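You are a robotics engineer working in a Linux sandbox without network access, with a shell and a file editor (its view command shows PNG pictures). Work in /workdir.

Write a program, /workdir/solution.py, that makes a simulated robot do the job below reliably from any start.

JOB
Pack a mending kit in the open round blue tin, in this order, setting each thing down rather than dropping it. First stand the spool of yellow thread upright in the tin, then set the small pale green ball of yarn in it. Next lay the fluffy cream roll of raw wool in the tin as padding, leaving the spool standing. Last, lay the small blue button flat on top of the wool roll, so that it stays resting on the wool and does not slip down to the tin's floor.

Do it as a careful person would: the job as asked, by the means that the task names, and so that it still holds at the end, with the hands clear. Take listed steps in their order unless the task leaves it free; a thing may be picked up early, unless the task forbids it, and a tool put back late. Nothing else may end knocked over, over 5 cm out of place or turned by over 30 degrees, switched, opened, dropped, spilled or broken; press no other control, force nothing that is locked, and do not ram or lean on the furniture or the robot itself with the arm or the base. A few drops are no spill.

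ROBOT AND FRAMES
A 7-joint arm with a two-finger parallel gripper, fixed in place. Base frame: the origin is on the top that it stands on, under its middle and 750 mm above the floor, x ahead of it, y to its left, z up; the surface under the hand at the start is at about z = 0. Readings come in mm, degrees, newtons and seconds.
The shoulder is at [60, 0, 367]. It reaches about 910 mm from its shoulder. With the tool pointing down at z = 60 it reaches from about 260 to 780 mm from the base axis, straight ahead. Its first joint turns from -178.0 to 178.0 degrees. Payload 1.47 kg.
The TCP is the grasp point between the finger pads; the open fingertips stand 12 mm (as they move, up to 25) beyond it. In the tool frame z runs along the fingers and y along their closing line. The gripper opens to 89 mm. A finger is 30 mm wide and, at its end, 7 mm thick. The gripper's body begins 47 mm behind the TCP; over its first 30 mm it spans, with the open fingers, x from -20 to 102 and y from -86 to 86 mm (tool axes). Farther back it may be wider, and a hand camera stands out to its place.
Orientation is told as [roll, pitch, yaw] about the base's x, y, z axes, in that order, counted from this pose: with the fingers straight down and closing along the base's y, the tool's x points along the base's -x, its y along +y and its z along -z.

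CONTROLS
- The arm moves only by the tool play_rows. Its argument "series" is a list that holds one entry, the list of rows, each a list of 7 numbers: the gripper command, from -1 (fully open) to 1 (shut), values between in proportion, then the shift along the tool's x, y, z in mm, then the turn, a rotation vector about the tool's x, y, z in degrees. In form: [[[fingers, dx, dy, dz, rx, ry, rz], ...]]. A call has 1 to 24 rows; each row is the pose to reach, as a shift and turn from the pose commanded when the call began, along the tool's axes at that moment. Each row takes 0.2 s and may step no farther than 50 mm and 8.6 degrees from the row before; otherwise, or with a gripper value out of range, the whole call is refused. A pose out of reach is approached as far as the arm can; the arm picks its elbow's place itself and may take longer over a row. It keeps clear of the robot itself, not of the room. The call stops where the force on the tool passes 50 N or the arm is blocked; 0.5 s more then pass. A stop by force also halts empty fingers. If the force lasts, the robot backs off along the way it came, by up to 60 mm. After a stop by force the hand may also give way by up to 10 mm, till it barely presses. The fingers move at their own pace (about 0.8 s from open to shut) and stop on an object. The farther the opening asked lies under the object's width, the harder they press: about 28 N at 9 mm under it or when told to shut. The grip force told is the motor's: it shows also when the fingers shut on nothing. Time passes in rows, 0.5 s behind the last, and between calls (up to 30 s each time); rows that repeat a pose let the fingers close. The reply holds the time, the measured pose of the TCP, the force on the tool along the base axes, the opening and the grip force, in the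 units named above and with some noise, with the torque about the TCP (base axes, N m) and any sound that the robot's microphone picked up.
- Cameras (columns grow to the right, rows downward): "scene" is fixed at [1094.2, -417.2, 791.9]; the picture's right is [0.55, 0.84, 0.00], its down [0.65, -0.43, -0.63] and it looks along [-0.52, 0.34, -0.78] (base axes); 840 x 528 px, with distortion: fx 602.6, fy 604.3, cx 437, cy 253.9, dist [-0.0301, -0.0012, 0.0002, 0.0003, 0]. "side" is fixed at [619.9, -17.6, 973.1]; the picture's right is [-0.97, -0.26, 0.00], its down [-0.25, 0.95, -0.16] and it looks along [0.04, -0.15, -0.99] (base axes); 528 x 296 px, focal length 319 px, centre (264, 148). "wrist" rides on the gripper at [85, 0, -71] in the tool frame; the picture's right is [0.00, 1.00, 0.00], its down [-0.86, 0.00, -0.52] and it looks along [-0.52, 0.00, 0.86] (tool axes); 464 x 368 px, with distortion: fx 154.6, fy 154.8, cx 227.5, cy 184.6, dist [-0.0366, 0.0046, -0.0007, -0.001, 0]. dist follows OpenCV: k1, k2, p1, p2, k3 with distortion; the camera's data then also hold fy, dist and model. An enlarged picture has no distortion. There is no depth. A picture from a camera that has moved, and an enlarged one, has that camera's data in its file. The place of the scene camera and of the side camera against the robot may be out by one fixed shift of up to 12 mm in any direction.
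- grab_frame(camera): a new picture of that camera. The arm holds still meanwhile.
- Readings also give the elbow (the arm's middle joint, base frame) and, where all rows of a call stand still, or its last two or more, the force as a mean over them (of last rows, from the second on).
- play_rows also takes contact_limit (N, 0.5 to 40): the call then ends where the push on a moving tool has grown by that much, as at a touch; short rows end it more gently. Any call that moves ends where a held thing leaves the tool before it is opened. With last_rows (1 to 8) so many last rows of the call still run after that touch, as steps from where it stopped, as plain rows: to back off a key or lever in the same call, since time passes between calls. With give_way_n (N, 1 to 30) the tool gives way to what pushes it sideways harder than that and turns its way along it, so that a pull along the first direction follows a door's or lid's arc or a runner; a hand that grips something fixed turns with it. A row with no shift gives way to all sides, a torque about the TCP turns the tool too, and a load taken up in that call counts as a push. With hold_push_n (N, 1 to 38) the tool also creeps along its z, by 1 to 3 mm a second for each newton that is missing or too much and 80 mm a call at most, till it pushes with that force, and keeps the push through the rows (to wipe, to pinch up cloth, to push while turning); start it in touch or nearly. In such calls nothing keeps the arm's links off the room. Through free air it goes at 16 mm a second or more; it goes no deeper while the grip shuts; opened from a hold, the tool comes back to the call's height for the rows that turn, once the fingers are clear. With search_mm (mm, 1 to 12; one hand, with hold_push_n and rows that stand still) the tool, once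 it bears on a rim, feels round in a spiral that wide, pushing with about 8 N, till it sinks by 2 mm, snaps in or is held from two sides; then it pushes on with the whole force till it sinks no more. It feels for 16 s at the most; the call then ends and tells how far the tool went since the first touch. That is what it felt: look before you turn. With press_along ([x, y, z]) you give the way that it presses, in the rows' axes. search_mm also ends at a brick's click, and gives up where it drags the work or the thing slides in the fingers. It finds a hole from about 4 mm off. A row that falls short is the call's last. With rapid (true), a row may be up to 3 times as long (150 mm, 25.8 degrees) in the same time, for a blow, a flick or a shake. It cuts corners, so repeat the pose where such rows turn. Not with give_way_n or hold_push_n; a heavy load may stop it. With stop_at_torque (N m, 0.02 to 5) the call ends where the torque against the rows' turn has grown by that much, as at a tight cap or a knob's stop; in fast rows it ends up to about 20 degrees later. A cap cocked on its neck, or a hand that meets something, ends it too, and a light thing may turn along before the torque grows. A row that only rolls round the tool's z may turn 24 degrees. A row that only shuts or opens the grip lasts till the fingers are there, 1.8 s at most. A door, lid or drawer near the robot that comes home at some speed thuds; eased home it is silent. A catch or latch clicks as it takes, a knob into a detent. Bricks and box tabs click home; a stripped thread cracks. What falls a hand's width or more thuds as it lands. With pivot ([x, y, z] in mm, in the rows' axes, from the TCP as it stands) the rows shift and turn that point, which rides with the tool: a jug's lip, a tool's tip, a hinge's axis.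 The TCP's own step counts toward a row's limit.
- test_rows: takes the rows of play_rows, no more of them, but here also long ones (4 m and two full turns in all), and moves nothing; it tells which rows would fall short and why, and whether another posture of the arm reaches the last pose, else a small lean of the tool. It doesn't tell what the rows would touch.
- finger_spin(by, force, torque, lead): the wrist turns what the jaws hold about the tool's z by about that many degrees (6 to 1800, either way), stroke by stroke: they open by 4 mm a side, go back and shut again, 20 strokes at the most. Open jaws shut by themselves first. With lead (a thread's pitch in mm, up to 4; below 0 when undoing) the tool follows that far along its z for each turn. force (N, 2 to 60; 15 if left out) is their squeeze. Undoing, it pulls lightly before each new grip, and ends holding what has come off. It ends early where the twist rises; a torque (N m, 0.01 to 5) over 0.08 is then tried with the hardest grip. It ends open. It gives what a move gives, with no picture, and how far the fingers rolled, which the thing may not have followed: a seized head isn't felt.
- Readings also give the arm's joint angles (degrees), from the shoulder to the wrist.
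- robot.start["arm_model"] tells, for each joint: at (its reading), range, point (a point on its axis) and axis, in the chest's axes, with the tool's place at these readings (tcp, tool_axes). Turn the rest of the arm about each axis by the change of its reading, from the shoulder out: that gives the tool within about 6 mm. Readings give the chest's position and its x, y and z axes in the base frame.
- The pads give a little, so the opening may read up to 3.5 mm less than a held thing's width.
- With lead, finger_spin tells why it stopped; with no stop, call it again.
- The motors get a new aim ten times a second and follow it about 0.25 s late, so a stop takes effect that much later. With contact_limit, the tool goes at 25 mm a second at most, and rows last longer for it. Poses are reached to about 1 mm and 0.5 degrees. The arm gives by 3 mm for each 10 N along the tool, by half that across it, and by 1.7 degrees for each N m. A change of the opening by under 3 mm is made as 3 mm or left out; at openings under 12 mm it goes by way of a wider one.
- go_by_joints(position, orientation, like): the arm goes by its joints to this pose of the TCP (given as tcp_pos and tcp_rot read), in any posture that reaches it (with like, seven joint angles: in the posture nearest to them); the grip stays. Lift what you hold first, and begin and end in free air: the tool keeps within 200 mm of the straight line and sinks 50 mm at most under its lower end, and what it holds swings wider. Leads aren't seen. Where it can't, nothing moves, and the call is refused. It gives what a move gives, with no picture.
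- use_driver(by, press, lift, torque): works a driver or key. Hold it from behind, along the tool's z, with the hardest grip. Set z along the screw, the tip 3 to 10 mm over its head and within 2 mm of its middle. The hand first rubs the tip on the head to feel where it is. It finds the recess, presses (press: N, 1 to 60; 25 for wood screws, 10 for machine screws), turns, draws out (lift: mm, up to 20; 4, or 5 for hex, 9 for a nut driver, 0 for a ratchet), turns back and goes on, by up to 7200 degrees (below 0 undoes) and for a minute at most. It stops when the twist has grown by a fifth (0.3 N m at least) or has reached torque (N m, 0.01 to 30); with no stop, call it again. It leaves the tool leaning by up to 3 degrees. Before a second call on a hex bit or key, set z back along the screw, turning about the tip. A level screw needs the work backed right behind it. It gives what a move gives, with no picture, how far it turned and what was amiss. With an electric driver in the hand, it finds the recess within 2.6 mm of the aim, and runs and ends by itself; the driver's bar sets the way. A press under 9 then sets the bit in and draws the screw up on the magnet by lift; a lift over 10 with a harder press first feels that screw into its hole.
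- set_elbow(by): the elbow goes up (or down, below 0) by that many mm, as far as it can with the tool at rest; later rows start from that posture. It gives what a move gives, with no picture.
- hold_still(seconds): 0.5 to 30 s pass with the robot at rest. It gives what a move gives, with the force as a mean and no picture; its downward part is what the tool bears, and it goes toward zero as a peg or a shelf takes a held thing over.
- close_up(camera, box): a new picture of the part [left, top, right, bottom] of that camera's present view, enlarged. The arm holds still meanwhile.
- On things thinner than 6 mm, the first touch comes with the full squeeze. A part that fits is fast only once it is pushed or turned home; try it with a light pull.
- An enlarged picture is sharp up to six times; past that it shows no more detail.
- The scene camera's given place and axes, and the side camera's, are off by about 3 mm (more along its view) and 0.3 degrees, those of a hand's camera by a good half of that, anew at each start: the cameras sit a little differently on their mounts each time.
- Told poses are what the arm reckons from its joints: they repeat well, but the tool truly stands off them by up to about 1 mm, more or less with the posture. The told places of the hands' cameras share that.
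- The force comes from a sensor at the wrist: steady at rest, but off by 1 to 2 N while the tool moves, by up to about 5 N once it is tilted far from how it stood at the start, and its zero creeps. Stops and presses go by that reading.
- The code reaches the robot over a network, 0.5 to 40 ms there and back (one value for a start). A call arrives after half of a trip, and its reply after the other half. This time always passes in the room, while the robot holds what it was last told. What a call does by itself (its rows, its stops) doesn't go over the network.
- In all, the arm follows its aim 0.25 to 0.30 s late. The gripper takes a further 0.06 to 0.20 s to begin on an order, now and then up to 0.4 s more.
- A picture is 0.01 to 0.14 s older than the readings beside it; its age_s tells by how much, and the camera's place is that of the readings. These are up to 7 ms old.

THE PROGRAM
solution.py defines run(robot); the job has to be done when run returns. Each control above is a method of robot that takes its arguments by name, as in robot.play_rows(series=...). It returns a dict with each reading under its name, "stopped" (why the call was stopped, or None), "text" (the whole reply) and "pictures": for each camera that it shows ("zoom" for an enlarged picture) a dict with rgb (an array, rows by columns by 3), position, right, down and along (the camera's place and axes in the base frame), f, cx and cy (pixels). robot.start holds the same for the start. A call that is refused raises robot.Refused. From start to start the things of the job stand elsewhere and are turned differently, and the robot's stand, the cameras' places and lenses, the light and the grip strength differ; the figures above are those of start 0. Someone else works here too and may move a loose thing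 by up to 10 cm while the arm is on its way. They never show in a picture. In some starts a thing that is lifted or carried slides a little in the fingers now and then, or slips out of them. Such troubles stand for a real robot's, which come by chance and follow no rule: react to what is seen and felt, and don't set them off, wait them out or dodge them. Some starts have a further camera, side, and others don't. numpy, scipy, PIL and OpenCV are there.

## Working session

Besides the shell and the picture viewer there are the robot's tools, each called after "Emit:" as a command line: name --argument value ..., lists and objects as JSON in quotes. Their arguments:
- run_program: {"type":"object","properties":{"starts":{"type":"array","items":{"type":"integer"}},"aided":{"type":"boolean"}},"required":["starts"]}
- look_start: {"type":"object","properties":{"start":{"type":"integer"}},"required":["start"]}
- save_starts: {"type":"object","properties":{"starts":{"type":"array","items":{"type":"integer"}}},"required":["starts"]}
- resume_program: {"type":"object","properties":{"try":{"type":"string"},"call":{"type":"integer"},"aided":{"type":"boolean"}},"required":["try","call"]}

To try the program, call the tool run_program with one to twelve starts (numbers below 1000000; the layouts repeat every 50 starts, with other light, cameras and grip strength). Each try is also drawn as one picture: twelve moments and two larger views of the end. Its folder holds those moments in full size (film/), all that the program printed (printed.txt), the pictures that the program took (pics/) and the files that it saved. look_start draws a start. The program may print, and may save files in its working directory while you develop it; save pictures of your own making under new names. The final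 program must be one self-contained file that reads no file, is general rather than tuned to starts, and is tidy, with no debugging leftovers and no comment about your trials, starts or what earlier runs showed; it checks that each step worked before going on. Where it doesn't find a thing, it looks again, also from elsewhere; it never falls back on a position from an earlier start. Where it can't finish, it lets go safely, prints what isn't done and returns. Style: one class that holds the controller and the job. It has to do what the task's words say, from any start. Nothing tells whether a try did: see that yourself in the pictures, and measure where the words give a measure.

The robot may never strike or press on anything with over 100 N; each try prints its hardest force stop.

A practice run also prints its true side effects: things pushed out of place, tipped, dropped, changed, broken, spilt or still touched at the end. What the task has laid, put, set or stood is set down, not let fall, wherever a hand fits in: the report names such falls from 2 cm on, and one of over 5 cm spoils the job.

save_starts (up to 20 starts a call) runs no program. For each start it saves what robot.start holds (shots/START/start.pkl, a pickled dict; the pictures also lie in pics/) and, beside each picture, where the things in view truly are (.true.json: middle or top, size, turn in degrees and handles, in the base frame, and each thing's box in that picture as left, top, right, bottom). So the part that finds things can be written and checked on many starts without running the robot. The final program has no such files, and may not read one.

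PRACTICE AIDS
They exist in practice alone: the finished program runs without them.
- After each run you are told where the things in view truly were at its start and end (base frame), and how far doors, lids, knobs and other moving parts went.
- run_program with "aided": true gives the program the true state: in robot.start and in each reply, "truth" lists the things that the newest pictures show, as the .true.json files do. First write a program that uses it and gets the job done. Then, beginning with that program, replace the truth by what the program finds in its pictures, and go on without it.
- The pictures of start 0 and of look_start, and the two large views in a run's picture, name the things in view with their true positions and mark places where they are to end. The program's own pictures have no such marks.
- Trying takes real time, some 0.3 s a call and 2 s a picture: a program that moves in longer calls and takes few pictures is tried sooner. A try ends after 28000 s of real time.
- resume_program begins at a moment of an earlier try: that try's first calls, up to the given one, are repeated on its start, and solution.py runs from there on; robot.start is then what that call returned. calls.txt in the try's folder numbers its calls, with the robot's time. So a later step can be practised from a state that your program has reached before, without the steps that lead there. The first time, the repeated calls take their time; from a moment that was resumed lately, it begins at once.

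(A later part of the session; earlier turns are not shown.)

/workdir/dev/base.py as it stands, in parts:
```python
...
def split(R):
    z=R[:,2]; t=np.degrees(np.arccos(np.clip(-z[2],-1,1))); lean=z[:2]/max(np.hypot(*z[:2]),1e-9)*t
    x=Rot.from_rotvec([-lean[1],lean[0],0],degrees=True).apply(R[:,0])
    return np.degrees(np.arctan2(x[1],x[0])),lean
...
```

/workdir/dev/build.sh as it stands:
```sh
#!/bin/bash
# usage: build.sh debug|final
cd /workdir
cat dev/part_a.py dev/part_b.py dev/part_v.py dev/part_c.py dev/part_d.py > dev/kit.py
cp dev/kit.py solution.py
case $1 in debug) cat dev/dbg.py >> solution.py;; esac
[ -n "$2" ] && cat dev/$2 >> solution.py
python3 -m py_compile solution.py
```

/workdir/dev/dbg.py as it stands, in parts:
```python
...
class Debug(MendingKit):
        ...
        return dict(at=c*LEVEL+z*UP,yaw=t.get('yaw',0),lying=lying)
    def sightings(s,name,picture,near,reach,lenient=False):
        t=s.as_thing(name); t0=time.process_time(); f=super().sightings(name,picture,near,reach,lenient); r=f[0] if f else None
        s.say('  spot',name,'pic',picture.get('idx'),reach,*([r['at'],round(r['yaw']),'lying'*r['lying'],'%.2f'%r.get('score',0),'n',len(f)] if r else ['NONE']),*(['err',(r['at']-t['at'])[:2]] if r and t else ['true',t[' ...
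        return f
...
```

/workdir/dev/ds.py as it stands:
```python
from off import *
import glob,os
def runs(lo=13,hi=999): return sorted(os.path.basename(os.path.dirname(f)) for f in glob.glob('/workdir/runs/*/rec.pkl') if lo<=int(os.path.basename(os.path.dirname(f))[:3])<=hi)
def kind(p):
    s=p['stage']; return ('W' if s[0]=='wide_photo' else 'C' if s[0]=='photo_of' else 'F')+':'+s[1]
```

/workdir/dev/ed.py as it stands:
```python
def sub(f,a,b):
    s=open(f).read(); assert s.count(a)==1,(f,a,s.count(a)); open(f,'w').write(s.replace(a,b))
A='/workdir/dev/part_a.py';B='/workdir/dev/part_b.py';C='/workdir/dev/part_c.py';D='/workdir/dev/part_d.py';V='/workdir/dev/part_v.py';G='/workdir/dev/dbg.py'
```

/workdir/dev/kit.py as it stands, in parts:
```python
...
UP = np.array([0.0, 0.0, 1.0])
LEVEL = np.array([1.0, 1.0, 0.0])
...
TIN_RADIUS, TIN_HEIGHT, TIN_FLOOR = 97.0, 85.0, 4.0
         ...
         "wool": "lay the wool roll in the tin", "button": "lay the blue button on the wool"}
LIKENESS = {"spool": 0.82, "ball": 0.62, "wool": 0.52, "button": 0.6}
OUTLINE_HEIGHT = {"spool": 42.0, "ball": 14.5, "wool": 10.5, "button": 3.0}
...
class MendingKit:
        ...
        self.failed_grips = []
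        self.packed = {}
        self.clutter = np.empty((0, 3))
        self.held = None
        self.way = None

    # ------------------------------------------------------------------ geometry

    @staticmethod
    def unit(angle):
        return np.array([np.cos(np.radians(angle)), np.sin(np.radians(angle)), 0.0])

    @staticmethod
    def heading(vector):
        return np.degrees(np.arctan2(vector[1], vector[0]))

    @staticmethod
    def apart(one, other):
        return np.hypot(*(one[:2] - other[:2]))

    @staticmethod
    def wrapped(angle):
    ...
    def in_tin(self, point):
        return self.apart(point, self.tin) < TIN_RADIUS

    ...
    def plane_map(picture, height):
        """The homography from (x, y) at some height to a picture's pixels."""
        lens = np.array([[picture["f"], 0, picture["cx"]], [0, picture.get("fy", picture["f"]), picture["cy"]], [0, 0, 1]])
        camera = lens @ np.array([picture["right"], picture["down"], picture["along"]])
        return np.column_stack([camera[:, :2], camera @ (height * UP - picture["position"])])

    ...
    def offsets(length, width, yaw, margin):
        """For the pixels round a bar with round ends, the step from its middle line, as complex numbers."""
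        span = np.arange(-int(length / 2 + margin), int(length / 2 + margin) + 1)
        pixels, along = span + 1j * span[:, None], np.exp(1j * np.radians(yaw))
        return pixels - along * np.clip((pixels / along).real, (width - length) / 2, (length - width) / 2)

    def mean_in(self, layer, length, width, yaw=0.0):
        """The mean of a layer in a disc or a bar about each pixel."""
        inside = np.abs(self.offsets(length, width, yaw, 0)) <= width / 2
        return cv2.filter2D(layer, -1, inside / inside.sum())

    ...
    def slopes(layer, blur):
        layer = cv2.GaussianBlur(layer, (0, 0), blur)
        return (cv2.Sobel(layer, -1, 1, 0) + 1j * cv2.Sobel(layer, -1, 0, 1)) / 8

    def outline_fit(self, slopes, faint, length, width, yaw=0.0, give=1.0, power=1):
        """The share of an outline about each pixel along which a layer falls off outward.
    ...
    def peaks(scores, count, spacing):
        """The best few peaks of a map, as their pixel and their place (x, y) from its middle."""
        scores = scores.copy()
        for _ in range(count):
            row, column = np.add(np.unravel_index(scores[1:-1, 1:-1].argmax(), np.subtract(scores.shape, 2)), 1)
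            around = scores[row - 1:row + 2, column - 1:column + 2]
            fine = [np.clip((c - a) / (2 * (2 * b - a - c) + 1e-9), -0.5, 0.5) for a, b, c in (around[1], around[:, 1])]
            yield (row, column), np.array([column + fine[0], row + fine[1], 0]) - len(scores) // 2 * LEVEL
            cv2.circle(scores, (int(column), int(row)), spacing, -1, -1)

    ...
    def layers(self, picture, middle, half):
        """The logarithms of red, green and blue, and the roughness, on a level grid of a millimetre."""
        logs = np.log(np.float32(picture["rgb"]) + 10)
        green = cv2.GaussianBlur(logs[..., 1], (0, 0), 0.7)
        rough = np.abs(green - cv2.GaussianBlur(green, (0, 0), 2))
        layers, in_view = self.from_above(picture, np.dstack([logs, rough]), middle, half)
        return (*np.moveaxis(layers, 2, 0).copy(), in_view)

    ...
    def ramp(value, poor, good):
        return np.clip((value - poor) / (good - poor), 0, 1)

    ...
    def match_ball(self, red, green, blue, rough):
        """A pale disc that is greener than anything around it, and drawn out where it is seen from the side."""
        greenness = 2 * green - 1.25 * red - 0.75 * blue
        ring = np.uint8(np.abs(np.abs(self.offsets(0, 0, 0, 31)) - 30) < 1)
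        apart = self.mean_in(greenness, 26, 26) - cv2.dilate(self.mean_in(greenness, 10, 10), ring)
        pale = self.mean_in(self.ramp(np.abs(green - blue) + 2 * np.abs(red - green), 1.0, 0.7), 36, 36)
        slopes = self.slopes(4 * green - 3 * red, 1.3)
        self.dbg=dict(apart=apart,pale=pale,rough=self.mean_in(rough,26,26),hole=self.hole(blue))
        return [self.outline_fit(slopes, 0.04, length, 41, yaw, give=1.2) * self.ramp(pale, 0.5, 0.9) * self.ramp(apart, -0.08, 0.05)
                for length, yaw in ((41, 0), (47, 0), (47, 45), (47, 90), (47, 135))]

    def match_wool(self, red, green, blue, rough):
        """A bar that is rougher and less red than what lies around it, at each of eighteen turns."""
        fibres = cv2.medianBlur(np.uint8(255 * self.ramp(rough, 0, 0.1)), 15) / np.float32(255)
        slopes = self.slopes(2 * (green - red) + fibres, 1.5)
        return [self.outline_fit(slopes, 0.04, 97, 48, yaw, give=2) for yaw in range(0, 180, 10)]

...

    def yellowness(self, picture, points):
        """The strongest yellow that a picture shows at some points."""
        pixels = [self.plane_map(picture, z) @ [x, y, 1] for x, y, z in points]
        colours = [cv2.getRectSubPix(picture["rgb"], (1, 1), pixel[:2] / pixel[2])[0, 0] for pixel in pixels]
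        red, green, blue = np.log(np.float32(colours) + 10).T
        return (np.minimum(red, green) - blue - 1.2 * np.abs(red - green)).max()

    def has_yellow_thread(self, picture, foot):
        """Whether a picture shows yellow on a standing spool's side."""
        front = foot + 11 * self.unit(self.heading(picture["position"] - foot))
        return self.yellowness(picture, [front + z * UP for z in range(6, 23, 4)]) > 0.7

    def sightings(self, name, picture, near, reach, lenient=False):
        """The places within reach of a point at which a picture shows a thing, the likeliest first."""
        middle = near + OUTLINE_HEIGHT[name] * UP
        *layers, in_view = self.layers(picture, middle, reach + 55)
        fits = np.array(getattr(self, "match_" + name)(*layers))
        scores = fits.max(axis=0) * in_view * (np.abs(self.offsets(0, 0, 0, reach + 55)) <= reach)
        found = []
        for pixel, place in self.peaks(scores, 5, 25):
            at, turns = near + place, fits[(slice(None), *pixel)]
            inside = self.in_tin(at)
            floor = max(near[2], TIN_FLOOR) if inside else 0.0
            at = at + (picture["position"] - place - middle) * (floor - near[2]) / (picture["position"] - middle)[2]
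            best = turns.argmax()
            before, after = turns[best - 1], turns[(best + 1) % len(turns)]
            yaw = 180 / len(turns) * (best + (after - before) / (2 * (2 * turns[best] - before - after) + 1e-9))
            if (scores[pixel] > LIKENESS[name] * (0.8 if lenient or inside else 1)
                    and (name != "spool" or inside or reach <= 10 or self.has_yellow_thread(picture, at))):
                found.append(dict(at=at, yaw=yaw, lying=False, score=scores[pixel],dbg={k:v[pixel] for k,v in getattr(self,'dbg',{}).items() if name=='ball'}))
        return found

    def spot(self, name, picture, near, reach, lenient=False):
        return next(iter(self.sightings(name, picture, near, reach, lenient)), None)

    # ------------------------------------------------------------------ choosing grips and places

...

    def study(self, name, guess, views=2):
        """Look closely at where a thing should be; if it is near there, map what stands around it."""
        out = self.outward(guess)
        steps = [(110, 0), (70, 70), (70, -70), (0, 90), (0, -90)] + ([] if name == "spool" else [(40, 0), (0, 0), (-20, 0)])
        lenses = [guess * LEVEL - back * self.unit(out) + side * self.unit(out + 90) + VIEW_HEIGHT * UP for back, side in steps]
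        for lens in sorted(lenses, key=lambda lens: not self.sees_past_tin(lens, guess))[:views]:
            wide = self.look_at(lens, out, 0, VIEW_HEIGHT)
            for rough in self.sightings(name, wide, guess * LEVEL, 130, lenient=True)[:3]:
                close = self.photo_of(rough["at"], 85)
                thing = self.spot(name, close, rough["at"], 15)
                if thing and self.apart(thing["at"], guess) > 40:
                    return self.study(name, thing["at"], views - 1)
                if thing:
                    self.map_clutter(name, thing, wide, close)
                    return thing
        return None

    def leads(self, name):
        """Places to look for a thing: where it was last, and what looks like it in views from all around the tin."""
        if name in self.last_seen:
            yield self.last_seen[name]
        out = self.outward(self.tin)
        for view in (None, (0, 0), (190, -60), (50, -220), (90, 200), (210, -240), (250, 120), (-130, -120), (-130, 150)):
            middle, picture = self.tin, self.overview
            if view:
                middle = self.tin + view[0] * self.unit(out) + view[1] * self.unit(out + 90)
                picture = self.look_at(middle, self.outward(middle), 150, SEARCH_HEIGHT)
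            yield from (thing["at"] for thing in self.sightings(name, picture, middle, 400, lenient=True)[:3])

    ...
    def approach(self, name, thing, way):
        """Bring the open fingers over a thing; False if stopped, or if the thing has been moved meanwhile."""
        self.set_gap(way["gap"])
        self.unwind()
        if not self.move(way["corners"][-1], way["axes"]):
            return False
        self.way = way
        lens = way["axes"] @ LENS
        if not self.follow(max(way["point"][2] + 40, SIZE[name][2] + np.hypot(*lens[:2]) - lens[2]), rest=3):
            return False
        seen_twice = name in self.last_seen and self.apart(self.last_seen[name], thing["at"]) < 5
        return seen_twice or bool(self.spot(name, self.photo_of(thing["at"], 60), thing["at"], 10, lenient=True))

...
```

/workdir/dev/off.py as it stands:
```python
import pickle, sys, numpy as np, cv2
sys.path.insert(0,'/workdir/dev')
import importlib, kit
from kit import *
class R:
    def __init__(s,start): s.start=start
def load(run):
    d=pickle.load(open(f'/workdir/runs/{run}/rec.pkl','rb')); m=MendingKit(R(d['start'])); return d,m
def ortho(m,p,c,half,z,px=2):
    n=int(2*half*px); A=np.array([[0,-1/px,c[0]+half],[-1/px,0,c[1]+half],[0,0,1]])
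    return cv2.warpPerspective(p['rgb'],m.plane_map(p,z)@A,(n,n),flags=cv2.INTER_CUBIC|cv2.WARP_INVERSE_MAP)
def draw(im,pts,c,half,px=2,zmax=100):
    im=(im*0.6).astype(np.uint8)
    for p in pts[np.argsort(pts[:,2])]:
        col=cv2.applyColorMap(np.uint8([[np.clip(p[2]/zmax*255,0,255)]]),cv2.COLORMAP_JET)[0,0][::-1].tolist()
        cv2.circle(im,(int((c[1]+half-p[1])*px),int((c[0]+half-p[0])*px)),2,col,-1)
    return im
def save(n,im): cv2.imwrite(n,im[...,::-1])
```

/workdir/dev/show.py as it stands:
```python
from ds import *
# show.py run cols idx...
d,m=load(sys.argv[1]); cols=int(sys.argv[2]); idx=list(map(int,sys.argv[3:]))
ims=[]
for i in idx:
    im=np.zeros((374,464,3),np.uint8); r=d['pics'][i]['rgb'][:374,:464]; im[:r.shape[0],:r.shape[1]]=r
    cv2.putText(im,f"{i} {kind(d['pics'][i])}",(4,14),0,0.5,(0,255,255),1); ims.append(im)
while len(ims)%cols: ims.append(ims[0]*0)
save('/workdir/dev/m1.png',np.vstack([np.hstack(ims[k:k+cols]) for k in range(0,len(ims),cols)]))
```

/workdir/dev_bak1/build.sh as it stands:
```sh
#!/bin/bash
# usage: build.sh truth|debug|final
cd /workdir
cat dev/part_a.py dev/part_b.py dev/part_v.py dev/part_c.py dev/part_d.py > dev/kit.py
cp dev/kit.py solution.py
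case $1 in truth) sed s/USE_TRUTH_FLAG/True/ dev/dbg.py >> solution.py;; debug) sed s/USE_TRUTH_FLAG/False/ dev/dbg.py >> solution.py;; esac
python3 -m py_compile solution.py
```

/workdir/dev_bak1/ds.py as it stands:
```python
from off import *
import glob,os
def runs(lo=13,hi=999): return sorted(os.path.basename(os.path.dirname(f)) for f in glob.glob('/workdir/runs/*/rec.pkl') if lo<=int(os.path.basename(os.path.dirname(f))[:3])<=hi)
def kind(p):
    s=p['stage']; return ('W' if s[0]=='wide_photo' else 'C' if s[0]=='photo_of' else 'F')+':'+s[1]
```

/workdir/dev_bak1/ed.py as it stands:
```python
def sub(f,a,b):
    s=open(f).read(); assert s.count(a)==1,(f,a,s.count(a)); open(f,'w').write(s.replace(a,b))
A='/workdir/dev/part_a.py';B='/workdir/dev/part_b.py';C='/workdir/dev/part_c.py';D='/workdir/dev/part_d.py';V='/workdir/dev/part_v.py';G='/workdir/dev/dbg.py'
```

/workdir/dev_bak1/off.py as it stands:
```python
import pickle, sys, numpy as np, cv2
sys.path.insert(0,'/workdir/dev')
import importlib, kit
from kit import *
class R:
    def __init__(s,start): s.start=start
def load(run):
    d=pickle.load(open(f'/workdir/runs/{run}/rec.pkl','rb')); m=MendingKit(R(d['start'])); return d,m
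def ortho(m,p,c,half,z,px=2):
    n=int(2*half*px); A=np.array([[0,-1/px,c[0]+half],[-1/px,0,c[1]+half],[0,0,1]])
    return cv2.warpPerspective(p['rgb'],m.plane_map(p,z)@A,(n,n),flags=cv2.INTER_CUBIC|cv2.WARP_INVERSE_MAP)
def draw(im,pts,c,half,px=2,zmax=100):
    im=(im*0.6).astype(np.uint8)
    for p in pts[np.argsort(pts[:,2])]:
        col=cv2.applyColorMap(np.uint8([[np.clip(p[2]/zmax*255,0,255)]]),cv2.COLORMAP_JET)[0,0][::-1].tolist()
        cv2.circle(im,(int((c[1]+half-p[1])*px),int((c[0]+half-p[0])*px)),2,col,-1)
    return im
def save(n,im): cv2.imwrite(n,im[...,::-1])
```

```bash
cd /workdir && python3 - <<'E'
import sys; sys.path.insert(0,'dev')
from ed import *
s=open(V).read()
import re
s=re.sub(r"        self.dbg=.*\n","",s)
s=s.replace("self.ramp(pale, 0.5, 0.9) * self.ramp(apart, -0.08, 0.05)","weight")
s=s.replace("        slopes = self.slopes(4 * green - 3 * red, 1.3)\n","        slopes, weight = self.slopes(4 * green - 3 * red, 1.3), self.ramp(pale, 0.6, 0.94) * self.ramp(apart, -0.08, 0.05)\n")
s=s.replace('''        slopes = self.slopes(2 * (green - red) + fibres, 1.5)
        return [self.outline_fit(slopes, 0.04, 97, 48, yaw, give=2) for''','''        slopes, weight = self.slopes(2 * (green - red) + fibres, 1.5), self.ramp(self.mean_in(red - blue, 30, 30), 1.2, 0.65)
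        return [self.outline_fit(slopes, 0.04, 97, 48, yaw, give=2) * weight for''')
s=s.replace('"""A bar that is rougher','"""A pale bar that is rougher')
i=s.index("    def yellowness(")
s=s[:i]+'''    def has_yellow_thread(self, picture, foot):
        """Whether a picture shows yellow on a standing spool's side."""
        front = foot + 11 * self.unit(self.heading(picture["position"] - foot))
        pixels = [self.plane_map(picture, front[2] + z) @ [*front[:2], 1] for z in range(6, 23, 4)]
        colours = [cv2.getRectSubPix(picture["rgb"], (1, 1), pixel[:2] / pixel[2])[0, 0] for pixel in pixels]
        red, green, blue = np.log(np.float32(colours) + 10).T
        return (np.minimum(red, green) - blue - 1.2 * np.abs(red - green)).max() > 0.7

    def sightings(self, name, picture, near, reach):
        """The few places within reach of a point at which a picture may show a thing, the likeliest first."""
        middle = near + OUTLINE_HEIGHT[name] * UP
        *layers, in_view = self.layers(picture, middle, reach + 55)
        fits = np.array(getattr(self, "match_" + name)(*layers))
        scores = fits.max(axis=0) * in_view * (np.abs(self.offsets(0, 0, 0, reach + 55)) <= reach)
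        found = []
        for pixel, place in self.peaks(scores, 4, 25):
            if scores[pixel] > 0.75 * LIKENESS[name]:
                inside, sight = self.in_tin(near + place), picture["position"] - middle - place
                at = near + place + sight / sight[2] * ((max(near[2], TIN_FLOOR) if inside else 0) - near[2])
                turns = fits[(slice(None), *pixel)]
                best = turns.argmax()
                yaw = 180 / len(turns) * (best + self.summit(*turns.take(best + np.arange(-1, 2), mode="wrap")))
                sure = inside or scores[pixel] > LIKENESS[name] and (name != "spool" or self.has_yellow_thread(picture, at))
                found.append(dict(at=at, yaw=yaw, lying=False, score=scores[pixel], sure=sure))
        return sorted(found, key=lambda thing: not thing["sure"])[:3]

    def spot(self, name, picture, near, reach):
        return next(iter(self.sightings(name, picture, near, reach)), None)
'''
s=s.replace('''    @staticmethod
    def peaks(scores, count, spacing):''','''    @staticmethod
    def summit(before, middle, after):
        """Where the parabola through three values is highest, in steps from the middle one."""
        return np.clip((after - before) / (2 * (2 * middle - before - after) + 1e-9), -0.5, 0.5)

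    def peaks(self, scores, count, spacing):''')
s=s.replace('''            fine = [np.clip((c - a) / (2 * (2 * b - a - c) + 1e-9), -0.5, 0.5) for a, b, c in (around[1], around[:, 1])]
            yield (row, column), np.array([column + fine[0], row + fine[1], 0]) - len(scores) // 2 * LEVEL
''','''            place = np.array([column + self.summit(*around[1]), row + self.summit(*around[:, 1]), 0])
            yield (row, column), place - len(scores) // 2 * LEVEL
''')
open(V,'w').write(s)
sub(A,'LIKENESS = {"spool": 0.82, "ball": 0.62, "wool": 0.52, "button": 0.6}','LIKENESS = {"spool": 0.85, "ball": 0.6, "wool": 0.55, "button": 0.62}')
sub(D,"def study(self, name, guess, views=2):","def study(self, name, guess, stray=40):")
sub(D,"[:views]:","[:2]:")
sub(D,"130, lenient=True)[:3]:","130):")
sub(D,'''                if thing and self.apart(thing["at"], guess) > 40:
                    return self.study(name, thing["at"], views - 1)
                if thing:
''','''                if thing and thing["sure"]:
                    if self.apart(thing["at"], guess) > stray:
                        return self.study(name, thing["at"], stray=np.inf)
''')
sub(D,"400, lenient=True)[:3])","400))")
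sub(D,", 10, lenient=True))",", 10))")
sub(G,"def sightings(s,name,picture,near,reach,lenient=False):","def sightings(s,name,picture,near,reach):")
sub(G,"near,reach,lenient);","near,reach);")
sub(G,"'n',len(f)]","'sure'*bool(r['sure']),'n',len(f)]")
E
dev/build.sh debug; sed -E 's/  +/ /g' runs/016_start2/log.txt | cut -c1-150 | grep -v " way "
```

```text
0.0 tin pic None 450 [511.7 436.2 0. ] err [-8.3 6.2]
0.0 tin pic None 450 [518.4 436.9 0. ] err [-1.6 6.9]
11.5 tin pic 0 260 [522. 430.9 0. ] err [2. 0.9]
16.2 tin pic 1 20 [521.5 431.2 0. ] err [1.5 1.2]
25.1 tin pic 2 20 [521.1 431.9 0. ] err [1.1 1.9]
25.1 lens error [-0. 0.4]
25.1 spot spool pic 0 400 [718. 486.5 0. ] 0 0.94 n 1 err [-0. 1.5] cpu 1.1
31.4 spot spool pic 3 130 [719.1 486.3 0. ] 0 0.95 n 1 err [1.1 1.3] cpu 0.2
31.4 spot spool pic 4 15 [718.9 486. 0. ] 0 0.97 n 1 err [0.9 1. ] cpu 0.0
41.9 MOVED spool [718.0, 485.0, 22.0] [767.0, 441.0, 22.0] 0 tcp [714.6, 483.4, 82.5]
41.9 spot spool pic 9 10 NONE true [767. 441. 0.] cpu 0.0
41.9 PICK spool False gap 44.1 ([767.0, 441.0, 22.0], 48.0, 0)
46.9 spot spool pic 10 130 [766.8 441.5 0. ] 0 0.97 n 1 err [-0.2 0.5] cpu 0.1
46.9 spot spool pic 11 15 [767.4 441.3 0. ] 0 0.97 n 1 err [0.4 0.3] cpu 0.0
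48.7 spot spool pic 12 130 [768.2 441.9 0. ] 0 0.95 n 1 err [1.2 0.9] cpu 0.1
48.7 spot spool pic 13 15 [768. 441.5 0. ] 0 0.96 n 1 err [1. 0.5] cpu 0.0
63.0 spot spool pic 18 10 [764.8 439.2 0. ] 0 0.85 n 1 err [-2.2 -1.8] cpu 0.0
78.2 PICK spool True gap 27.7 ([767.0, 440.0, 33.0], 48.0, 1)
88.1 tin pic 19 110 [524.4 426.7 0. ] err [ 4.4 -3.3]
96.8 touch -0.2
100.2 PUT spool True [481.2 481.7 4. ] ([482.0, 481.0, 26.0], 129.0, 0)
109.4 tin pic 20 130 [521.9 430.9 0. ] err [1.9 0.9]
109.4 spot spool pic 21 90 [483.3 481.9 4. ] 0 0.93 n 1 err [1.3 0.9] cpu 0.1
109.4 INSPECT ['spool']
109.4 spot ball pic 0 400 [734.8 369.8 0. ] 77 0.64 n 5 err [ 362.8 -279.2] cpu 3.1
115.1 spot ball pic 22 130 [745.8 369.5 0. ] 112 0.65 n 3 err [ 373.8 -279.5] cpu 0.5
115.1 spot ball pic 23 15 [745.1 368.8 0. ] 97 0.65 n 1 err [ 373.1 -280.2] cpu 0.1
125.4 spot ball pic 28 10 [741.9 366.8 0. ] 99 0.63 n 1 err [ 369.9 -282.2] cpu 0.1
131.9 PICK ball False gap 41.0 ([372.0, 649.0, 14.0], None, None)
139.6 spot ball pic 29 130 [744.8 370. 0. ] 91 0.63 n 3 err [ 372.8 -279. ] cpu 0.6
139.6 spot ball pic 30 15 [745.3 369.6 0. ] 101 0.63 n 1 err [ 373.3 -279.4] cpu 0.1
150.5 spot ball pic 35 10 [742.7 368.3 0. ] 76 0.61 n 1 err [ 370.7 -280.7] cpu 0.1
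153.7 STOP [740.7, 368.4, 43.5] [-0.1, 0.6, 1.2] stopped in row 13: the force on the tool changed by as much 
153.7 PICK ball False gap 39.8 ([372.0, 649.0, 14.0], None, None)
159.7 spot ball pic 36 130 [744.7 370.2 0. ] 48 0.66 n 2 err [ 372.7 -278.8] cpu 0.7
159.7 spot ball pic 37 15 NONE true [372. 649. 0.] cpu 0.1
159.7 spot ball pic 38 15 NONE true [372. 649. 0.] cpu 0.1
162.5 spot ball pic 39 130 [744.9 370.6 0. ] 115 0.61 n 3 err [ 372.9 -278.4] cpu 0.5
162.5 spot ball pic 40 15 NONE true [372. 649. 0.] cpu 0.1
162.5 spot ball pic 41 15 NONE true [372. 649. 0.] cpu 0.1
162.5 spot ball pic 42 15 NONE true [372. 649. 0.] cpu 0.1
162.5 spot ball pic 0 400 [734.8 369.8 0. ] 77 0.64 n 5 err [ 362.8 -279.2] cpu 2.5
168.8 spot ball pic 43 130 [373.2 652.9 0. ] 1 0.69 n 1 err [1.2 3.9] cpu 0.5
168.8 spot ball pic 44 15 [373.4 652.4 0. ] 1 0.77 n 1 err [1.4 3.4] cpu 0.1
182.7 spot ball pic 49 10 [372.2 653. 0. ] 0 0.80 n 1 err [0.2 4. ] cpu 0.1
190.4 PICK ball True gap 24.2 ([374.0, 650.0, 25.0], None, None)
201.5 tin pic 50 110 [522.9 429.7 0. ] err [ 2.9 -0.3]
209.9 touch 0.1
213.4 PUT ball True [560.1 389.9 4. ] ([559.0, 391.0, 18.0], None, None)
221.5 tin pic 51 130 [521.9 429.3 0. ] err [1.9 0.3]
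221.5 spot spool pic 52 90 [483.5 480.5 4. ] 0 0.93 n 1 err [1.5 1.5] cpu 0.2
221.5 spot ball pic 52 90 [560. 390.8 4. ] 0 0.69 n 1 err [ 1. -0.2] cpu 0.5
221.5 INSPECT ['spool', 'ball']
221.5 spot wool pic 0 400 [764.1 371.2 0. ] 5 0.73 n 5 err [9.1 1.2] cpu 4.3
228.9 spot wool pic 53 130 [760.2 372.1 0. ] 6 0.71 n 1 err [5.2 2.1] cpu 0.9
228.9 spot wool pic 54 15 [760.3 371.9 0. ] 7 0.73 n 1 err [5.3 1.9] cpu 0.5
239.3 spot wool pic 59 10 [756.1 370.3 0. ] 7 0.69 n 1 err [1.1 0.3] cpu 0.4
247.2 PICK wool True gap 41.0 ([756.0, 372.0, 23.0], -170.0, 1)
254.0 tin pic 60 110 [522.3 430.2 0. ] err [2.3 1.2]
262.5 touch 0.3
265.6 PUT wool True [552.2 458.3 4. ] ([549.0, 456.0, 15.0], -143.0, 0)
271.8 tin pic 61 130 [522.4 429.8 0. ] err [2.4 0.8]
271.8 spot spool pic 62 90 [483.7 480.5 4. ] 0 0.92 n 1 err [1.7 1.5] cpu 0.1
271.8 spot ball pic 62 90 [560.4 390.6 4. ] -1 0.69 n 1 err [ 1.4 -0.4] cpu 0.4
271.8 spot wool pic 62 90 [555.4 460.7 4. ] 35 0.60 n 1 err [6.4 4.7] cpu 0.7
271.8 INSPECT ['spool', 'ball', 'wool']
271.8 spot button pic 0 400 [690.7 208.8 0. ] 0 0.82 n 1 err [-0.3 1.8] cpu 0.8
276.2 spot button pic 63 130 [692.3 207.9 0. ] 0 0.84 n 1 err [1.3 0.9] cpu 0.1
276.2 spot button pic 64 15 [691.9 207.6 0. ] 0 0.88 n 1 err [0.9 0.6] cpu 0.0
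285.1 spot button pic 69 10 [692.9 207.3 0. ] 0 0.85 n 1 err [1.9 0.3] cpu 0.0
290.8 touch 0.0
295.5 PICK button True gap 21.8 ([690.0, 206.0, 13.0], -48.0, 0)
302.9 tin pic 70 110 [522.5 430.8 0. ] err [2.5 1.8]
312.5 touch 0.4
315.8 PUT button True [555.4 460.7 25. ] ([554.0, 460.0, 27.0], -31.0, 0)
321.9 tin pic 71 130 [522.1 429.1 0. ] err [2.1 0.1]
321.9 spot spool pic 72 90 [483.7 480.1 4. ] 0 0.92 n 1 err [1.7 1.1] cpu 0.1
321.9 spot ball pic 72 90 [560.3 390.5 4. ] -1 0.69 n 1 err [ 1.3 -0.5] cpu 0.4
321.9 spot wool pic 72 90 [555.3 460.5 4. ] 36 0.60 n 1 err [6.3 4.5] cpu 0.7
321.9 spot button pic 72 90 [555.3 460.3 25. ] 0 0.80 n 1 err [1.3 0.3] cpu 0.1
321.9 INSPECT ['spool', 'ball', 'wool', 'button']
```

Emit:
run_program --starts '[1,3,5,7,11,12]' --aided true

```text
start 1: the program ran to its end; ended at 256 s after 144 calls; force stops 0; side effects: none; picture: runs/017_start1/film.png
truly, at the start (base frame, mm): thread spool middle [717.0, 469.0, 22.0], turned 94.0 degrees; bobbin tin middle [470.0, 430.0, 43.0], turned 0.0 degrees; small green yarn ball middle [322.0, 649.0, 14.0]; roll of raw wool middle [666.0, 320.0, 11.0], turned 42.0 degrees; button middle [674.0, 163.0, 2.0], turned 75.0 degrees; wide shed stick middle [435.0, 195.0, 4.0], turned 0.0 degrees; waxing sponge middle [520.0, 290.0, 14.0]; sanding block middle [370.0, 290.0, 15.0], turned 4.0 degrees
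truly, at the end (base frame, mm): thread spool middle [439.0, 479.0, 26.0], turned -144.0 degrees; bobbin tin middle [470.0, 430.0, 43.0], turned 0.0 degrees; small green yarn ball middle [499.0, 390.0, 18.0]; roll of raw wool middle [499.0, 447.0, 15.0], turned 46.0 degrees; button middle [499.0, 445.0, 27.0], turned 109.0 degrees; sanding block middle [370.0, 290.0, 15.0], turned 4.0 degrees; wide shed stick middle [435.0, 195.0, 4.0], turned 0.0 degrees; waxing sponge middle [520.0, 290.0, 14.0]; warp thread middle [128.0, 425.0, 23.0]; warp thread middle [123.0, 426.0, 23.0]; warp thread middle [117.0, 428.0, 23.0]; warp thread middle [113.0, 429.0, 23.0]; warp thread middle [107.0, 430.0, 23.0]; warp thread middle [102.0, 432.0, 23.0]; white skein middle [368.0, 597.0, 19.0]; warp thread middle [96.0, 433.0, 23.0]
truly, parts that move: licker-in roller turns from 0 (shut) to 360 (open) degrees: 0 at the start, 0 to 0 on the way, 0 at the end; drum carder crank turns from 0 (shut) to 360 (open) degrees: 0 at the start, 0 to 0 on the way, 0 at the end

start 3: the program ran to its end; ended at 398 s after 212 calls; force stops 0; side effects: none; picture: runs/017_start3/film.png
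truly, at the start (base frame, mm): thread spool middle [716.0, 471.0, 22.0], turned -74.0 degrees; bobbin tin middle [470.0, 430.0, 43.0], turned 0.0 degrees; small green yarn ball middle [322.0, 649.0, 14.0]; roll of raw wool middle [719.0, 240.0, 11.0], turned -27.0 degrees; button middle [671.0, 171.0, 2.0], turned -125.0 degrees; warp thread middle [128.0, 425.0, 23.0]; warp thread middle [123.0, 426.0, 23.0]; warp thread middle [117.0, 428.0, 23.0]; warp thread middle [113.0, 429.0, 23.0]; warp thread middle [107.0, 430.0, 23.0]; warp thread middle [102.0, 432.0, 23.0]; warp thread middle [96.0, 433.0, 23.0]; warp thread middle [92.0, 434.0, 23.0]; warp thread middle [86.0, 436.0, 23.0]; warp thread middle [81.0, 437.0, 23.0]; warp thread middle [75.0, 435.0, 23.0]
truly, at the end (base frame, mm): thread spool middle [443.0, 478.0, 26.0], turned 47.0 degrees; bobbin tin middle [473.0, 429.0, 43.0], turned 0.0 degrees; small green yarn ball middle [513.0, 393.0, 18.0]; roll of raw wool middle [503.0, 446.0, 15.0], turned 62.0 degrees; button middle [671.0, 171.0, 2.0], turned -125.0 degrees; sanding block middle [370.0, 290.0, 15.0], turned 4.0 degrees; waxing sponge middle [520.0, 290.0, 14.0]; white skein middle [368.0, 597.0, 19.0]; wide shed stick middle [435.0, 195.0, 4.0], turned 0.0 degrees; warp thread middle [128.0, 425.0, 23.0]; warp thread middle [123.0, 426.0, 23.0]; warp thread middle [117.0, 428.0, 23.0]; thick straw skein middle [494.0, 633.0, 27.0]; thread spool middle [640.0, 435.0, 22.0], turned 0.0 degrees; warp thread middle [113.0, 429.0, 23.0]; warp thread middle [107.0, 430.0, 23.0]
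truly, parts that move: licker-in roller turns from 0 (shut) to 360 (open) degrees: 0 at the start, 0 to 0 on the way, 0 at the end; drum carder crank turns from 0 (shut) to 360 (open) degrees: 0 at the start, 0 to 0 on the way, 0 at the end
Stopped: the wool was not found
Not done: lay the wool roll in the tin
Not done: lay the blue button on the wool

start 5: the program ran to its end; ended at 256 s after 150 calls; force stops 0; side effects: none; picture: runs/017_start5/film.png
truly, at the start (base frame, mm): thread spool middle [692.0, 485.0, 22.0], turned -138.0 degrees; bobbin tin middle [470.0, 430.0, 43.0], turned 0.0 degrees; small green yarn ball middle [322.0, 649.0, 14.0]; roll of raw wool middle [714.0, 395.0, 11.0], turned -69.0 degrees; button middle [629.0, 159.0, 2.0], turned -41.0 degrees; warp thread middle [107.0, 430.0, 23.0]; warp thread middle [113.0, 429.0, 23.0]; warp thread middle [102.0, 432.0, 23.0]; warp thread middle [117.0, 428.0, 23.0]; warp thread middle [96.0, 433.0, 23.0]; warp thread middle [123.0, 426.0, 23.0]; warp thread middle [92.0, 434.0, 23.0]; warp thread middle [128.0, 425.0, 23.0]; warp thread middle [86.0, 436.0, 23.0]; warp thread middle [81.0, 437.0, 23.0]; warp thread middle [69.0, 432.0, 23.0]
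truly, at the end (base frame, mm): thread spool middle [427.0, 479.0, 26.0], turned -22.0 degrees; bobbin tin middle [470.0, 430.0, 43.0], turned 0.0 degrees; small green yarn ball middle [510.0, 393.0, 18.0]; roll of raw wool middle [487.0, 447.0, 15.0], turned -124.0 degrees; button middle [490.0, 451.0, 27.0], turned -1.0 degrees; sanding block middle [370.0, 290.0, 15.0], turned 4.0 degrees; wide shed stick middle [435.0, 195.0, 4.0], turned 0.0 degrees; waxing sponge middle [520.0, 290.0, 14.0]; warp thread middle [128.0, 425.0, 23.0]; warp thread middle [123.0, 426.0, 23.0]; warp thread middle [117.0, 428.0, 23.0]; warp thread middle [113.0, 429.0, 23.0]; warp thread middle [107.0, 430.0, 23.0]; warp thread middle [102.0, 432.0, 23.0]; warp thread middle [96.0, 433.0, 23.0]; white skein middle [368.0, 597.0, 19.0]
truly, parts that move: licker-in roller turns from 0 (shut) to 360 (open) degrees: 0 at the start, 0 to 0 on the way, 0 at the end; drum carder crank turns from 0 (shut) to 360 (open) degrees: 0 at the start, 0 to 0 on the way, 0 at the end

start 7: the program ran to its end; ended at 246 s after 145 calls; force stops 0; side effects: none; picture: runs/017_start7/film.png
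truly, at the start (base frame, mm): thread spool middle [706.0, 473.0, 22.0], turned -152.0 degrees; bobbin tin middle [470.0, 430.0, 43.0], turned 0.0 degrees; small green yarn ball middle [322.0, 649.0, 14.0]; roll of raw wool middle [724.0, 353.0, 11.0], turned -166.0 degrees; button middle [616.0, 198.0, 2.0], turned 54.0 degrees; wide shed stick middle [435.0, 195.0, 4.0], turned 0.0 degrees; waxing sponge middle [520.0, 290.0, 14.0]; sanding block middle [370.0, 290.0, 15.0], turned 4.0 degrees
truly, at the end (base frame, mm): thread spool middle [440.0, 478.0, 26.0], turned -74.0 degrees; bobbin tin middle [470.0, 430.0, 43.0], turned 0.0 degrees; small green yarn ball middle [510.0, 393.0, 18.0]; roll of raw wool middle [498.0, 445.0, 15.0], turned -117.0 degrees; button middle [500.0, 445.0, 27.0], turned 98.0 degrees; sanding block middle [370.0, 290.0, 15.0], turned 4.0 degrees; wide shed stick middle [435.0, 195.0, 4.0], turned 0.0 degrees; waxing sponge middle [520.0, 290.0, 14.0]; warp thread middle [128.0, 425.0, 23.0]; warp thread middle [123.0, 426.0, 23.0]; warp thread middle [117.0, 428.0, 23.0]; warp thread middle [113.0, 429.0, 23.0]; warp thread middle [107.0, 430.0, 23.0]; warp thread middle [102.0, 432.0, 23.0]; warp thread middle [96.0, 433.0, 23.0]; white skein middle [368.0, 597.0, 19.0]
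truly, parts that move: licker-in roller turns from 0 (shut) to 360 (open) degrees: 0 at the start, 0 to 0 on the way, 0 at the end; drum carder crank turns from 0 (shut) to 360 (open) degrees: 0 at the start, 0 to 0 on the way, 0 at the end

start 11: the program ran to its end; ended at 258 s after 151 calls; force stops 0; side effects: none; picture: runs/017_start11/film.png
truly, at the start (base frame, mm): thread spool middle [704.0, 473.0, 22.0], turned 63.0 degrees; bobbin tin middle [470.0, 430.0, 43.0], turned 0.0 degrees; small green yarn ball middle [322.0, 649.0, 14.0]; roll of raw wool middle [640.0, 211.0, 11.0], turned 57.0 degrees; button middle [714.0, 227.0, 2.0], turned -103.0 degrees; waxing sponge middle [520.0, 290.0, 14.0]; wide shed stick middle [435.0, 195.0, 4.0], turned 0.0 degrees; sanding block middle [370.0, 290.0, 15.0], turned 4.0 degrees; thread spool middle [640.0, 435.0, 22.0], turned 0.0 degrees; thread spool middle [640.0, 535.0, 22.0], turned 80.0 degrees; licker-in roller middle [878.0, 336.0, 79.0], turned to 0.0 degrees (shut 0.0, open 360.0)
truly, at the end (base frame, mm): thread spool middle [428.0, 478.0, 26.0], turned 171.0 degrees; bobbin tin middle [470.0, 430.0, 43.0], turned 0.0 degrees; small green yarn ball middle [512.0, 392.0, 18.0]; roll of raw wool middle [490.0, 448.0, 15.0], turned 46.0 degrees; button middle [491.0, 447.0, 27.0], turned -117.0 degrees; sanding block middle [370.0, 290.0, 15.0], turned 4.0 degrees; wide shed stick middle [435.0, 195.0, 4.0], turned 0.0 degrees; waxing sponge middle [520.0, 290.0, 14.0]; warp thread middle [128.0, 425.0, 23.0]; warp thread middle [123.0, 426.0, 23.0]; warp thread middle [117.0, 428.0, 23.0]; warp thread middle [113.0, 429.0, 23.0]; warp thread middle [107.0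, 430.0, 23.0]; warp thread middle [102.0, 432.0, 23.0]; warp thread middle [96.0, 433.0, 23.0]; white skein middle [368.0, 597.0, 19.0]
truly, parts that move: licker-in roller turns from 0 (shut) to 360 (open) degrees: 0 at the start, 0 to 0 on the way, 0 at the end; drum carder crank turns from 0 (shut) to 360 (open) degrees: 0 at the start, 0 to 0 on the way, 0 at the end

start 12: the program ran to its end; ended at 268 s after 147 calls; force stops 0; side effects: none; picture: runs/017_start12/film.png
truly, at the start (base frame, mm): thread spool middle [670.0, 469.0, 22.0], turned 119.0 degrees; bobbin tin middle [420.0, 430.0, 43.0], turned 0.0 degrees; small green yarn ball middle [272.0, 649.0, 14.0]; roll of raw wool middle [567.0, 318.0, 11.0], turned 108.0 degrees; button middle [671.0, 262.0, 2.0], turned 163.0 degrees; warp thread middle [78.0, 425.0, 23.0]; warp thread middle [73.0, 426.0, 23.0]; warp thread middle [67.0, 428.0, 23.0]; warp thread middle [63.0, 429.0, 23.0]; warp thread middle [57.0, 430.0, 23.0]; warp thread middle [52.0, 432.0, 23.0]; warp thread middle [46.0, 433.0, 23.0]; warp thread middle [42.0, 434.0, 23.0]; warp thread middle [36.0, 436.0, 23.0]; warp thread middle [31.0, 437.0, 23.0]; sanding block middle [320.0, 290.0, 15.0], turned 4.0 degrees
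truly, at the end (base frame, mm): thread spool middle [375.0, 476.0, 26.0], turned -86.0 degrees; bobbin tin middle [420.0, 430.0, 43.0], turned 0.0 degrees; small green yarn ball middle [463.0, 396.0, 18.0]; roll of raw wool middle [437.0, 450.0, 15.0], turned 50.0 degrees; button middle [436.0, 448.0, 27.0], turned 150.0 degrees; sanding block middle [320.0, 290.0, 15.0], turned 4.0 degrees; wide shed stick middle [385.0, 195.0, 4.0], turned 0.0 degrees; waxing sponge middle [470.0, 290.0, 14.0]; warp thread middle [78.0, 425.0, 23.0]; warp thread middle [73.0, 426.0, 23.0]; warp thread middle [67.0, 428.0, 23.0]; warp thread middle [63.0, 429.0, 23.0]; white skein middle [318.0, 597.0, 19.0]; warp thread middle [57.0, 430.0, 23.0]; warp thread middle [52.0, 432.0, 23.0]; thread spool middle [590.0, 435.0, 22.0], turned 0.0 degrees
truly, parts that move: licker-in roller turns from 0 (shut) to 360 (open) degrees: 0 at the start, 0 to 0 on the way, 0 at the end; drum carder crank turns from 0 (shut) to 360 (open) degrees: 0 at the start, 0 to 0 on the way, 0 at the end
```

```bash
cd /workdir/runs; sed -E 's/  +/ /g' 017_start3/log.txt | cut -c1-150 | awk '/PUT ball/{f=1} f' | head -42; cd ../dev; cat > errs.py <<'E'
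import re,sys,glob,numpy as np,collections
np.set_printoptions(precision=1,suppress=True)
E=collections.defaultdict(list); S=collections.defaultdict(list)
for f in sorted(glob.glob(f'/workdir/runs/{sys.argv[1]}_*/log.txt')):
    for l in open(f):
        m=re.search(r'spot (\w+) pic \d+ (\d+) \[.*?\] +\S+ +(?:lying )?(0\.\d+).*err \[(.*?)\]',l)
        if m: E[m[1],m[2]].append(np.hypot(*map(float,m[4].split()))); S[m[1],m[2]].append(float(m[3]))
        m=re.search(r'spot (\w+) pic \d+ (\d+) NONE',l)
        if m: E[m[1],m[2]].append(np.nan); S[m[1],m[2]].append(np.nan)
        if 'lens error' in l: print(f.split('/')[-2],l.split('error')[1].strip(),end='; ')
print()
for k in sorted(E):
    v=np.array(E[k]); print(k,'n',len(v),'none',np.isnan(v).sum(),'far',(v>15).sum(),'med %.1f max %.1f'%(np.nanmedian(v),v[v<15].max(initial=0)),'score min %.2f'%np.array(S[k])[v<15].min(initial=1))
E
python3 errs.py 017
```

```text
144.4 PUT ball True [511.4 391.3 4. ] ([511.0, 394.0, 18.0], None, None)
153.1 tin pic 21 130 [470.6 429.8 0. ] err [ 0.6 -0.2]
153.1 spot spool pic 22 90 [439.7 477.9 4. ] 0 0.83 sure n 1 err [-0.3 -1.1] cpu 0.1
153.1 spot ball pic 22 90 [509.6 393.4 4. ] 0 0.59 sure n 1 err [-1.4 -0.6] cpu 0.5
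153.1 INSPECT ['spool', 'ball']
153.1 spot wool pic 0 400 [711.8 245.7 0. ] 158 0.68 sure n 3 err [-7.2 5.7] cpu 4.5
160.9 spot wool pic 23 130 [718.2 240.9 0. ] 154 0.69 sure n 1 err [-0.8 0.9] cpu 0.9
160.9 spot wool pic 24 15 [719.1 239.9 0. ] 151 0.69 sure n 1 err [ 0.1 -0.1] cpu 0.4
165.4 way wool yaw-out -49 lean 8 gap 59 cost 0.4 total 0.4 least 17.0 spare 38 [717. 241. 27.8] lift 40 back 0 cpu 0.7 [2633, 840]
172.6 spot wool pic 29 10 [715.7 241. 0. ] 150 0.68 sure n 1 err [-3.3 1. ] cpu 0.4
180.9 PICK wool True gap 39.3 ([719.0, 240.0, 23.0], -28.0, 2)
180.9 way wool yaw-out 16 lean 8 gap 52 cost 2.9 total 3.1 least 7.7 spare 121 [498.8 445.9 31.8] lift 40 back 0 cpu 1.0 [2633, 840]
189.5 tin pic 30 110 [471.3 432. 0. ] err [1.3 2. ]
198.1 touch 0.1
201.7 PUT wool True [499.9 447.9 4. ] ([503.0, 446.0, 15.0], 62.0, 0)
208.0 tin pic 31 130 [473.8 428.8 0. ] err [ 0.8 -0.2]
208.0 spot spool pic 32 90 [442.5 477.2 4. ] 0 0.82 sure n 1 err [-0.5 -0.8] cpu 0.1
208.0 spot ball pic 32 90 [511.5 392.6 4. ] 0 0.57 sure n 1 err [-1.5 -0.4] cpu 0.4
208.0 spot wool pic 32 90 NONE true [503. 446. 4.] cpu 0.7
208.0 INSPECT ['spool', 'ball']
210.9 spot wool pic 33 130 NONE true [503. 446. 4.] cpu 1.0
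213.9 spot wool pic 34 130 NONE true [503. 446. 4.] cpu 1.0
213.9 spot wool pic 0 400 [711.8 245.6 0. ] 158 0.68 sure n 3 err [ 208.8 -200.4] cpu 4.7
222.4 spot wool pic 35 130 NONE true [503. 446. 4.] cpu 0.9
224.9 spot wool pic 36 130 NONE true [503. 446. 4.] cpu 0.9
228.3 spot wool pic 37 130 [479.5 355. 4. ] 8 0.45 sure n 1 err [-23.5 -91. ] cpu 0.9
228.3 spot wool pic 38 15 NONE true [503. 446. 4.] cpu 0.4
231.2 spot wool pic 39 130 NONE true [503. 446. 4.] cpu 0.9
235.3 spot wool pic 40 130 NONE true [503. 446. 4.] cpu 0.9
238.0 spot wool pic 41 130 NONE true [503. 446. 4.] cpu 0.9
247.3 spot wool pic 42 400 [521.5 290.6 0. ] 174 0.46 n 2 err [ 18.5 -155.4] cpu 5.1
254.4 spot wool pic 43 130 NONE true [503. 446. 4.] cpu 1.0
257.2 spot wool pic 44 130 NONE true [503. 446. 4.] cpu 0.9
261.3 spot wool pic 45 400 [606.6 675.2 0. ] 49 0.44 n 2 err [103.6 229.2] cpu 4.9
268.4 spot wool pic 46 130 NONE true [503. 446. 4.] cpu 0.9
271.1 spot wool pic 47 130 NONE true [503. 446. 4.] cpu 0.9
273.6 spot wool pic 48 130 [654.6 846.7 0. ] 109 0.44 n 1 err [151.6 400.7] cpu 0.9
273.6 spot wool pic 49 15 NONE true [503. 446. 4.] cpu 0.4
276.6 spot wool pic 50 130 NONE true [503. 446. 4.] cpu 0.9
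281.1 spot wool pic 51 400 [563. 628.8 0. ] 50 0.45 n 2 err [ 60. 182.8] cpu 4.8
288.7 spot wool pic 52 130 NONE true [503. 446. 4.] cpu 0.9
291.4 spot wool pic 53 130 NONE true [503. 446. 4.] cpu 0.9
017_start1 [-1.  -2.4]; 017_start11 [0.8 1.7]; 017_start12 [-0.4  1.2]; 017_start3 [-0.9  0.3]; 017_start5 [-1.  -0.6]; 017_start7 [-0.2  0.2]; 
('ball', '10') n 6 none 0 far 0 med 3.0 max 4.1 score min 0.70
('ball', '130') n 6 none 0 far 0 med 2.6 max 3.4 score min 0.66
('ball', '15') n 6 none 0 far 0 med 2.1 max 3.5 score min 0.73
('ball', '400') n 6 none 0 far 0 med 2.2 max 9.0 score min 0.58
('ball', '90') n 18 none 0 far 0 med 1.6 max 2.7 score min 0.57
('button', '10') n 5 none 0 far 0 med 1.0 max 3.3 score min 0.84
('button', '130') n 5 none 0 far 0 med 0.6 max 1.6 score min 0.82
('button', '15') n 5 none 0 far 0 med 0.6 max 1.8 score min 0.86
('button', '400') n 5 none 0 far 0 med 2.7 max 3.6 score min 0.79
('button', '90') n 5 none 0 far 0 med 0.9 max 2.5 score min 0.77
('spool', '10') n 6 none 0 far 0 med 1.7 max 6.7 score min 0.85
('spool', '130') n 6 none 0 far 0 med 0.8 max 1.7 score min 0.95
('spool', '15') n 6 none 0 far 0 med 0.6 max 1.9 score min 0.96
('spool', '400') n 6 none 0 far 0 med 3.4 max 4.8 score min 0.91
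('spool', '90') n 24 none 0 far 0 med 0.9 max 2.2 score min 0.82
('wool', '10') n 6 none 0 far 0 med 4.0 max 8.4 score min 0.65
('wool', '130') n 40 none 25 far 9 med 101.4 max 4.1 score min 0.66
('wool', '15') n 16 none 9 far 1 med 2.1 max 3.6 score min 0.66
('wool', '400') n 15 none 0 far 9 med 94.1 max 9.2 score min 0.58
('wool', '90') n 11 none 1 far 0 med 2.1 max 3.8 score min 0.49
```

```bash
cd /workdir/dev; python3 show.py 017_start3 2 30 32 33 34; python3 - <<'E'
from ds import *
d,m=load('017_start3')
print([(p['idx'],p['truth']['tin']['centre'][:2]) for p in d['pics'][19:34]])
E
awk '$1>180 && $1<209' ../runs/017_start3/joints.txt; grep -n -A0 -E "^ *[0-9]+" ../runs/017_start3/calls.txt | sed -n '108,116p' | cut -c1-250
```

```text
[(19, [470.0, 430.0]), (20, [470.0, 430.0]), (21, [470.0, 430.0]), (22, [470.0, 430.0]), (23, [470.0, 430.0]), (24, [470.0, 430.0]), (25, [470.0, 430.0]), (26, [470.0, 430.0]), (27, [470.0, 430.0]), (28, [470.0, 430.0]), (29, [470.0, 430.0]), (30, [470.0, 430.0]), (31, [473.0, 429.0]), (32, [473.0, 429.0]), (33, [473.0, 429.0])]
180.9 [18, 66, 6, 63, -17, 46, 60] [717, 242, 40] move/follow/grasp
183.0 [18, 63, 7, 65, -16, 48, 59] [717, 240, 68] move/<genexpr>/follow
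183.7 [18, 63, 6, 65, -16, 48, 60] [717, 241, 67] move/<genexpr>/follow
185.3 [16, 54, 9, 66, -16, 57, 59] [717, 241, 157] move/follow/carry
189.5 [16, 42, 34, 96, -29, 42, 1] [499, 446, 157] move/carry/put
191.2 [20, 51, 28, 95, -34, 34, 4] [500, 446, 72] move/follow/set_down
193.6 [22, 54, 26, 94, -35, 33, 4] [498, 446, 46] move/follow/set_down
198.1 [23, 56, 25, 93, -36, 31, 5] [498, 446, 32] move/touch_down/touch_down
199.7 [23, 56, 25, 93, -36, 31, 5] [498, 446, 32] set_down/put/put
201.7 [21, 53, 28, 94, -34, 34, 3] [500, 446, 62] move/follow/set_down
202.4 [20, 51, 28, 95, -33, 34, 3] [498, 446, 72] move/<genexpr>/follow
203.2 [21, 51, 27, 94, -33, 34, 4] [500, 446, 72] move/<genexpr>/follow
205.6 [15, 34, 37, 93, -22, 52, -3] [498, 445, 250] move/follow/rise
208.0 [17, -14, 38, 157, 44, 5, -32] [356, 310, 245] move/<genexpr>/look_down
108:108 208.0 s close_up
109:109 208.2 s close_up
110:110 210.9 s play_rows
111:111 211.0 s close_up
112:112 213.9 s play_rows
113:113 214.0 s close_up
114:114 222.4 s play_rows
115:115 222.5 s close_up
116:116 224.9 s play_rows
```

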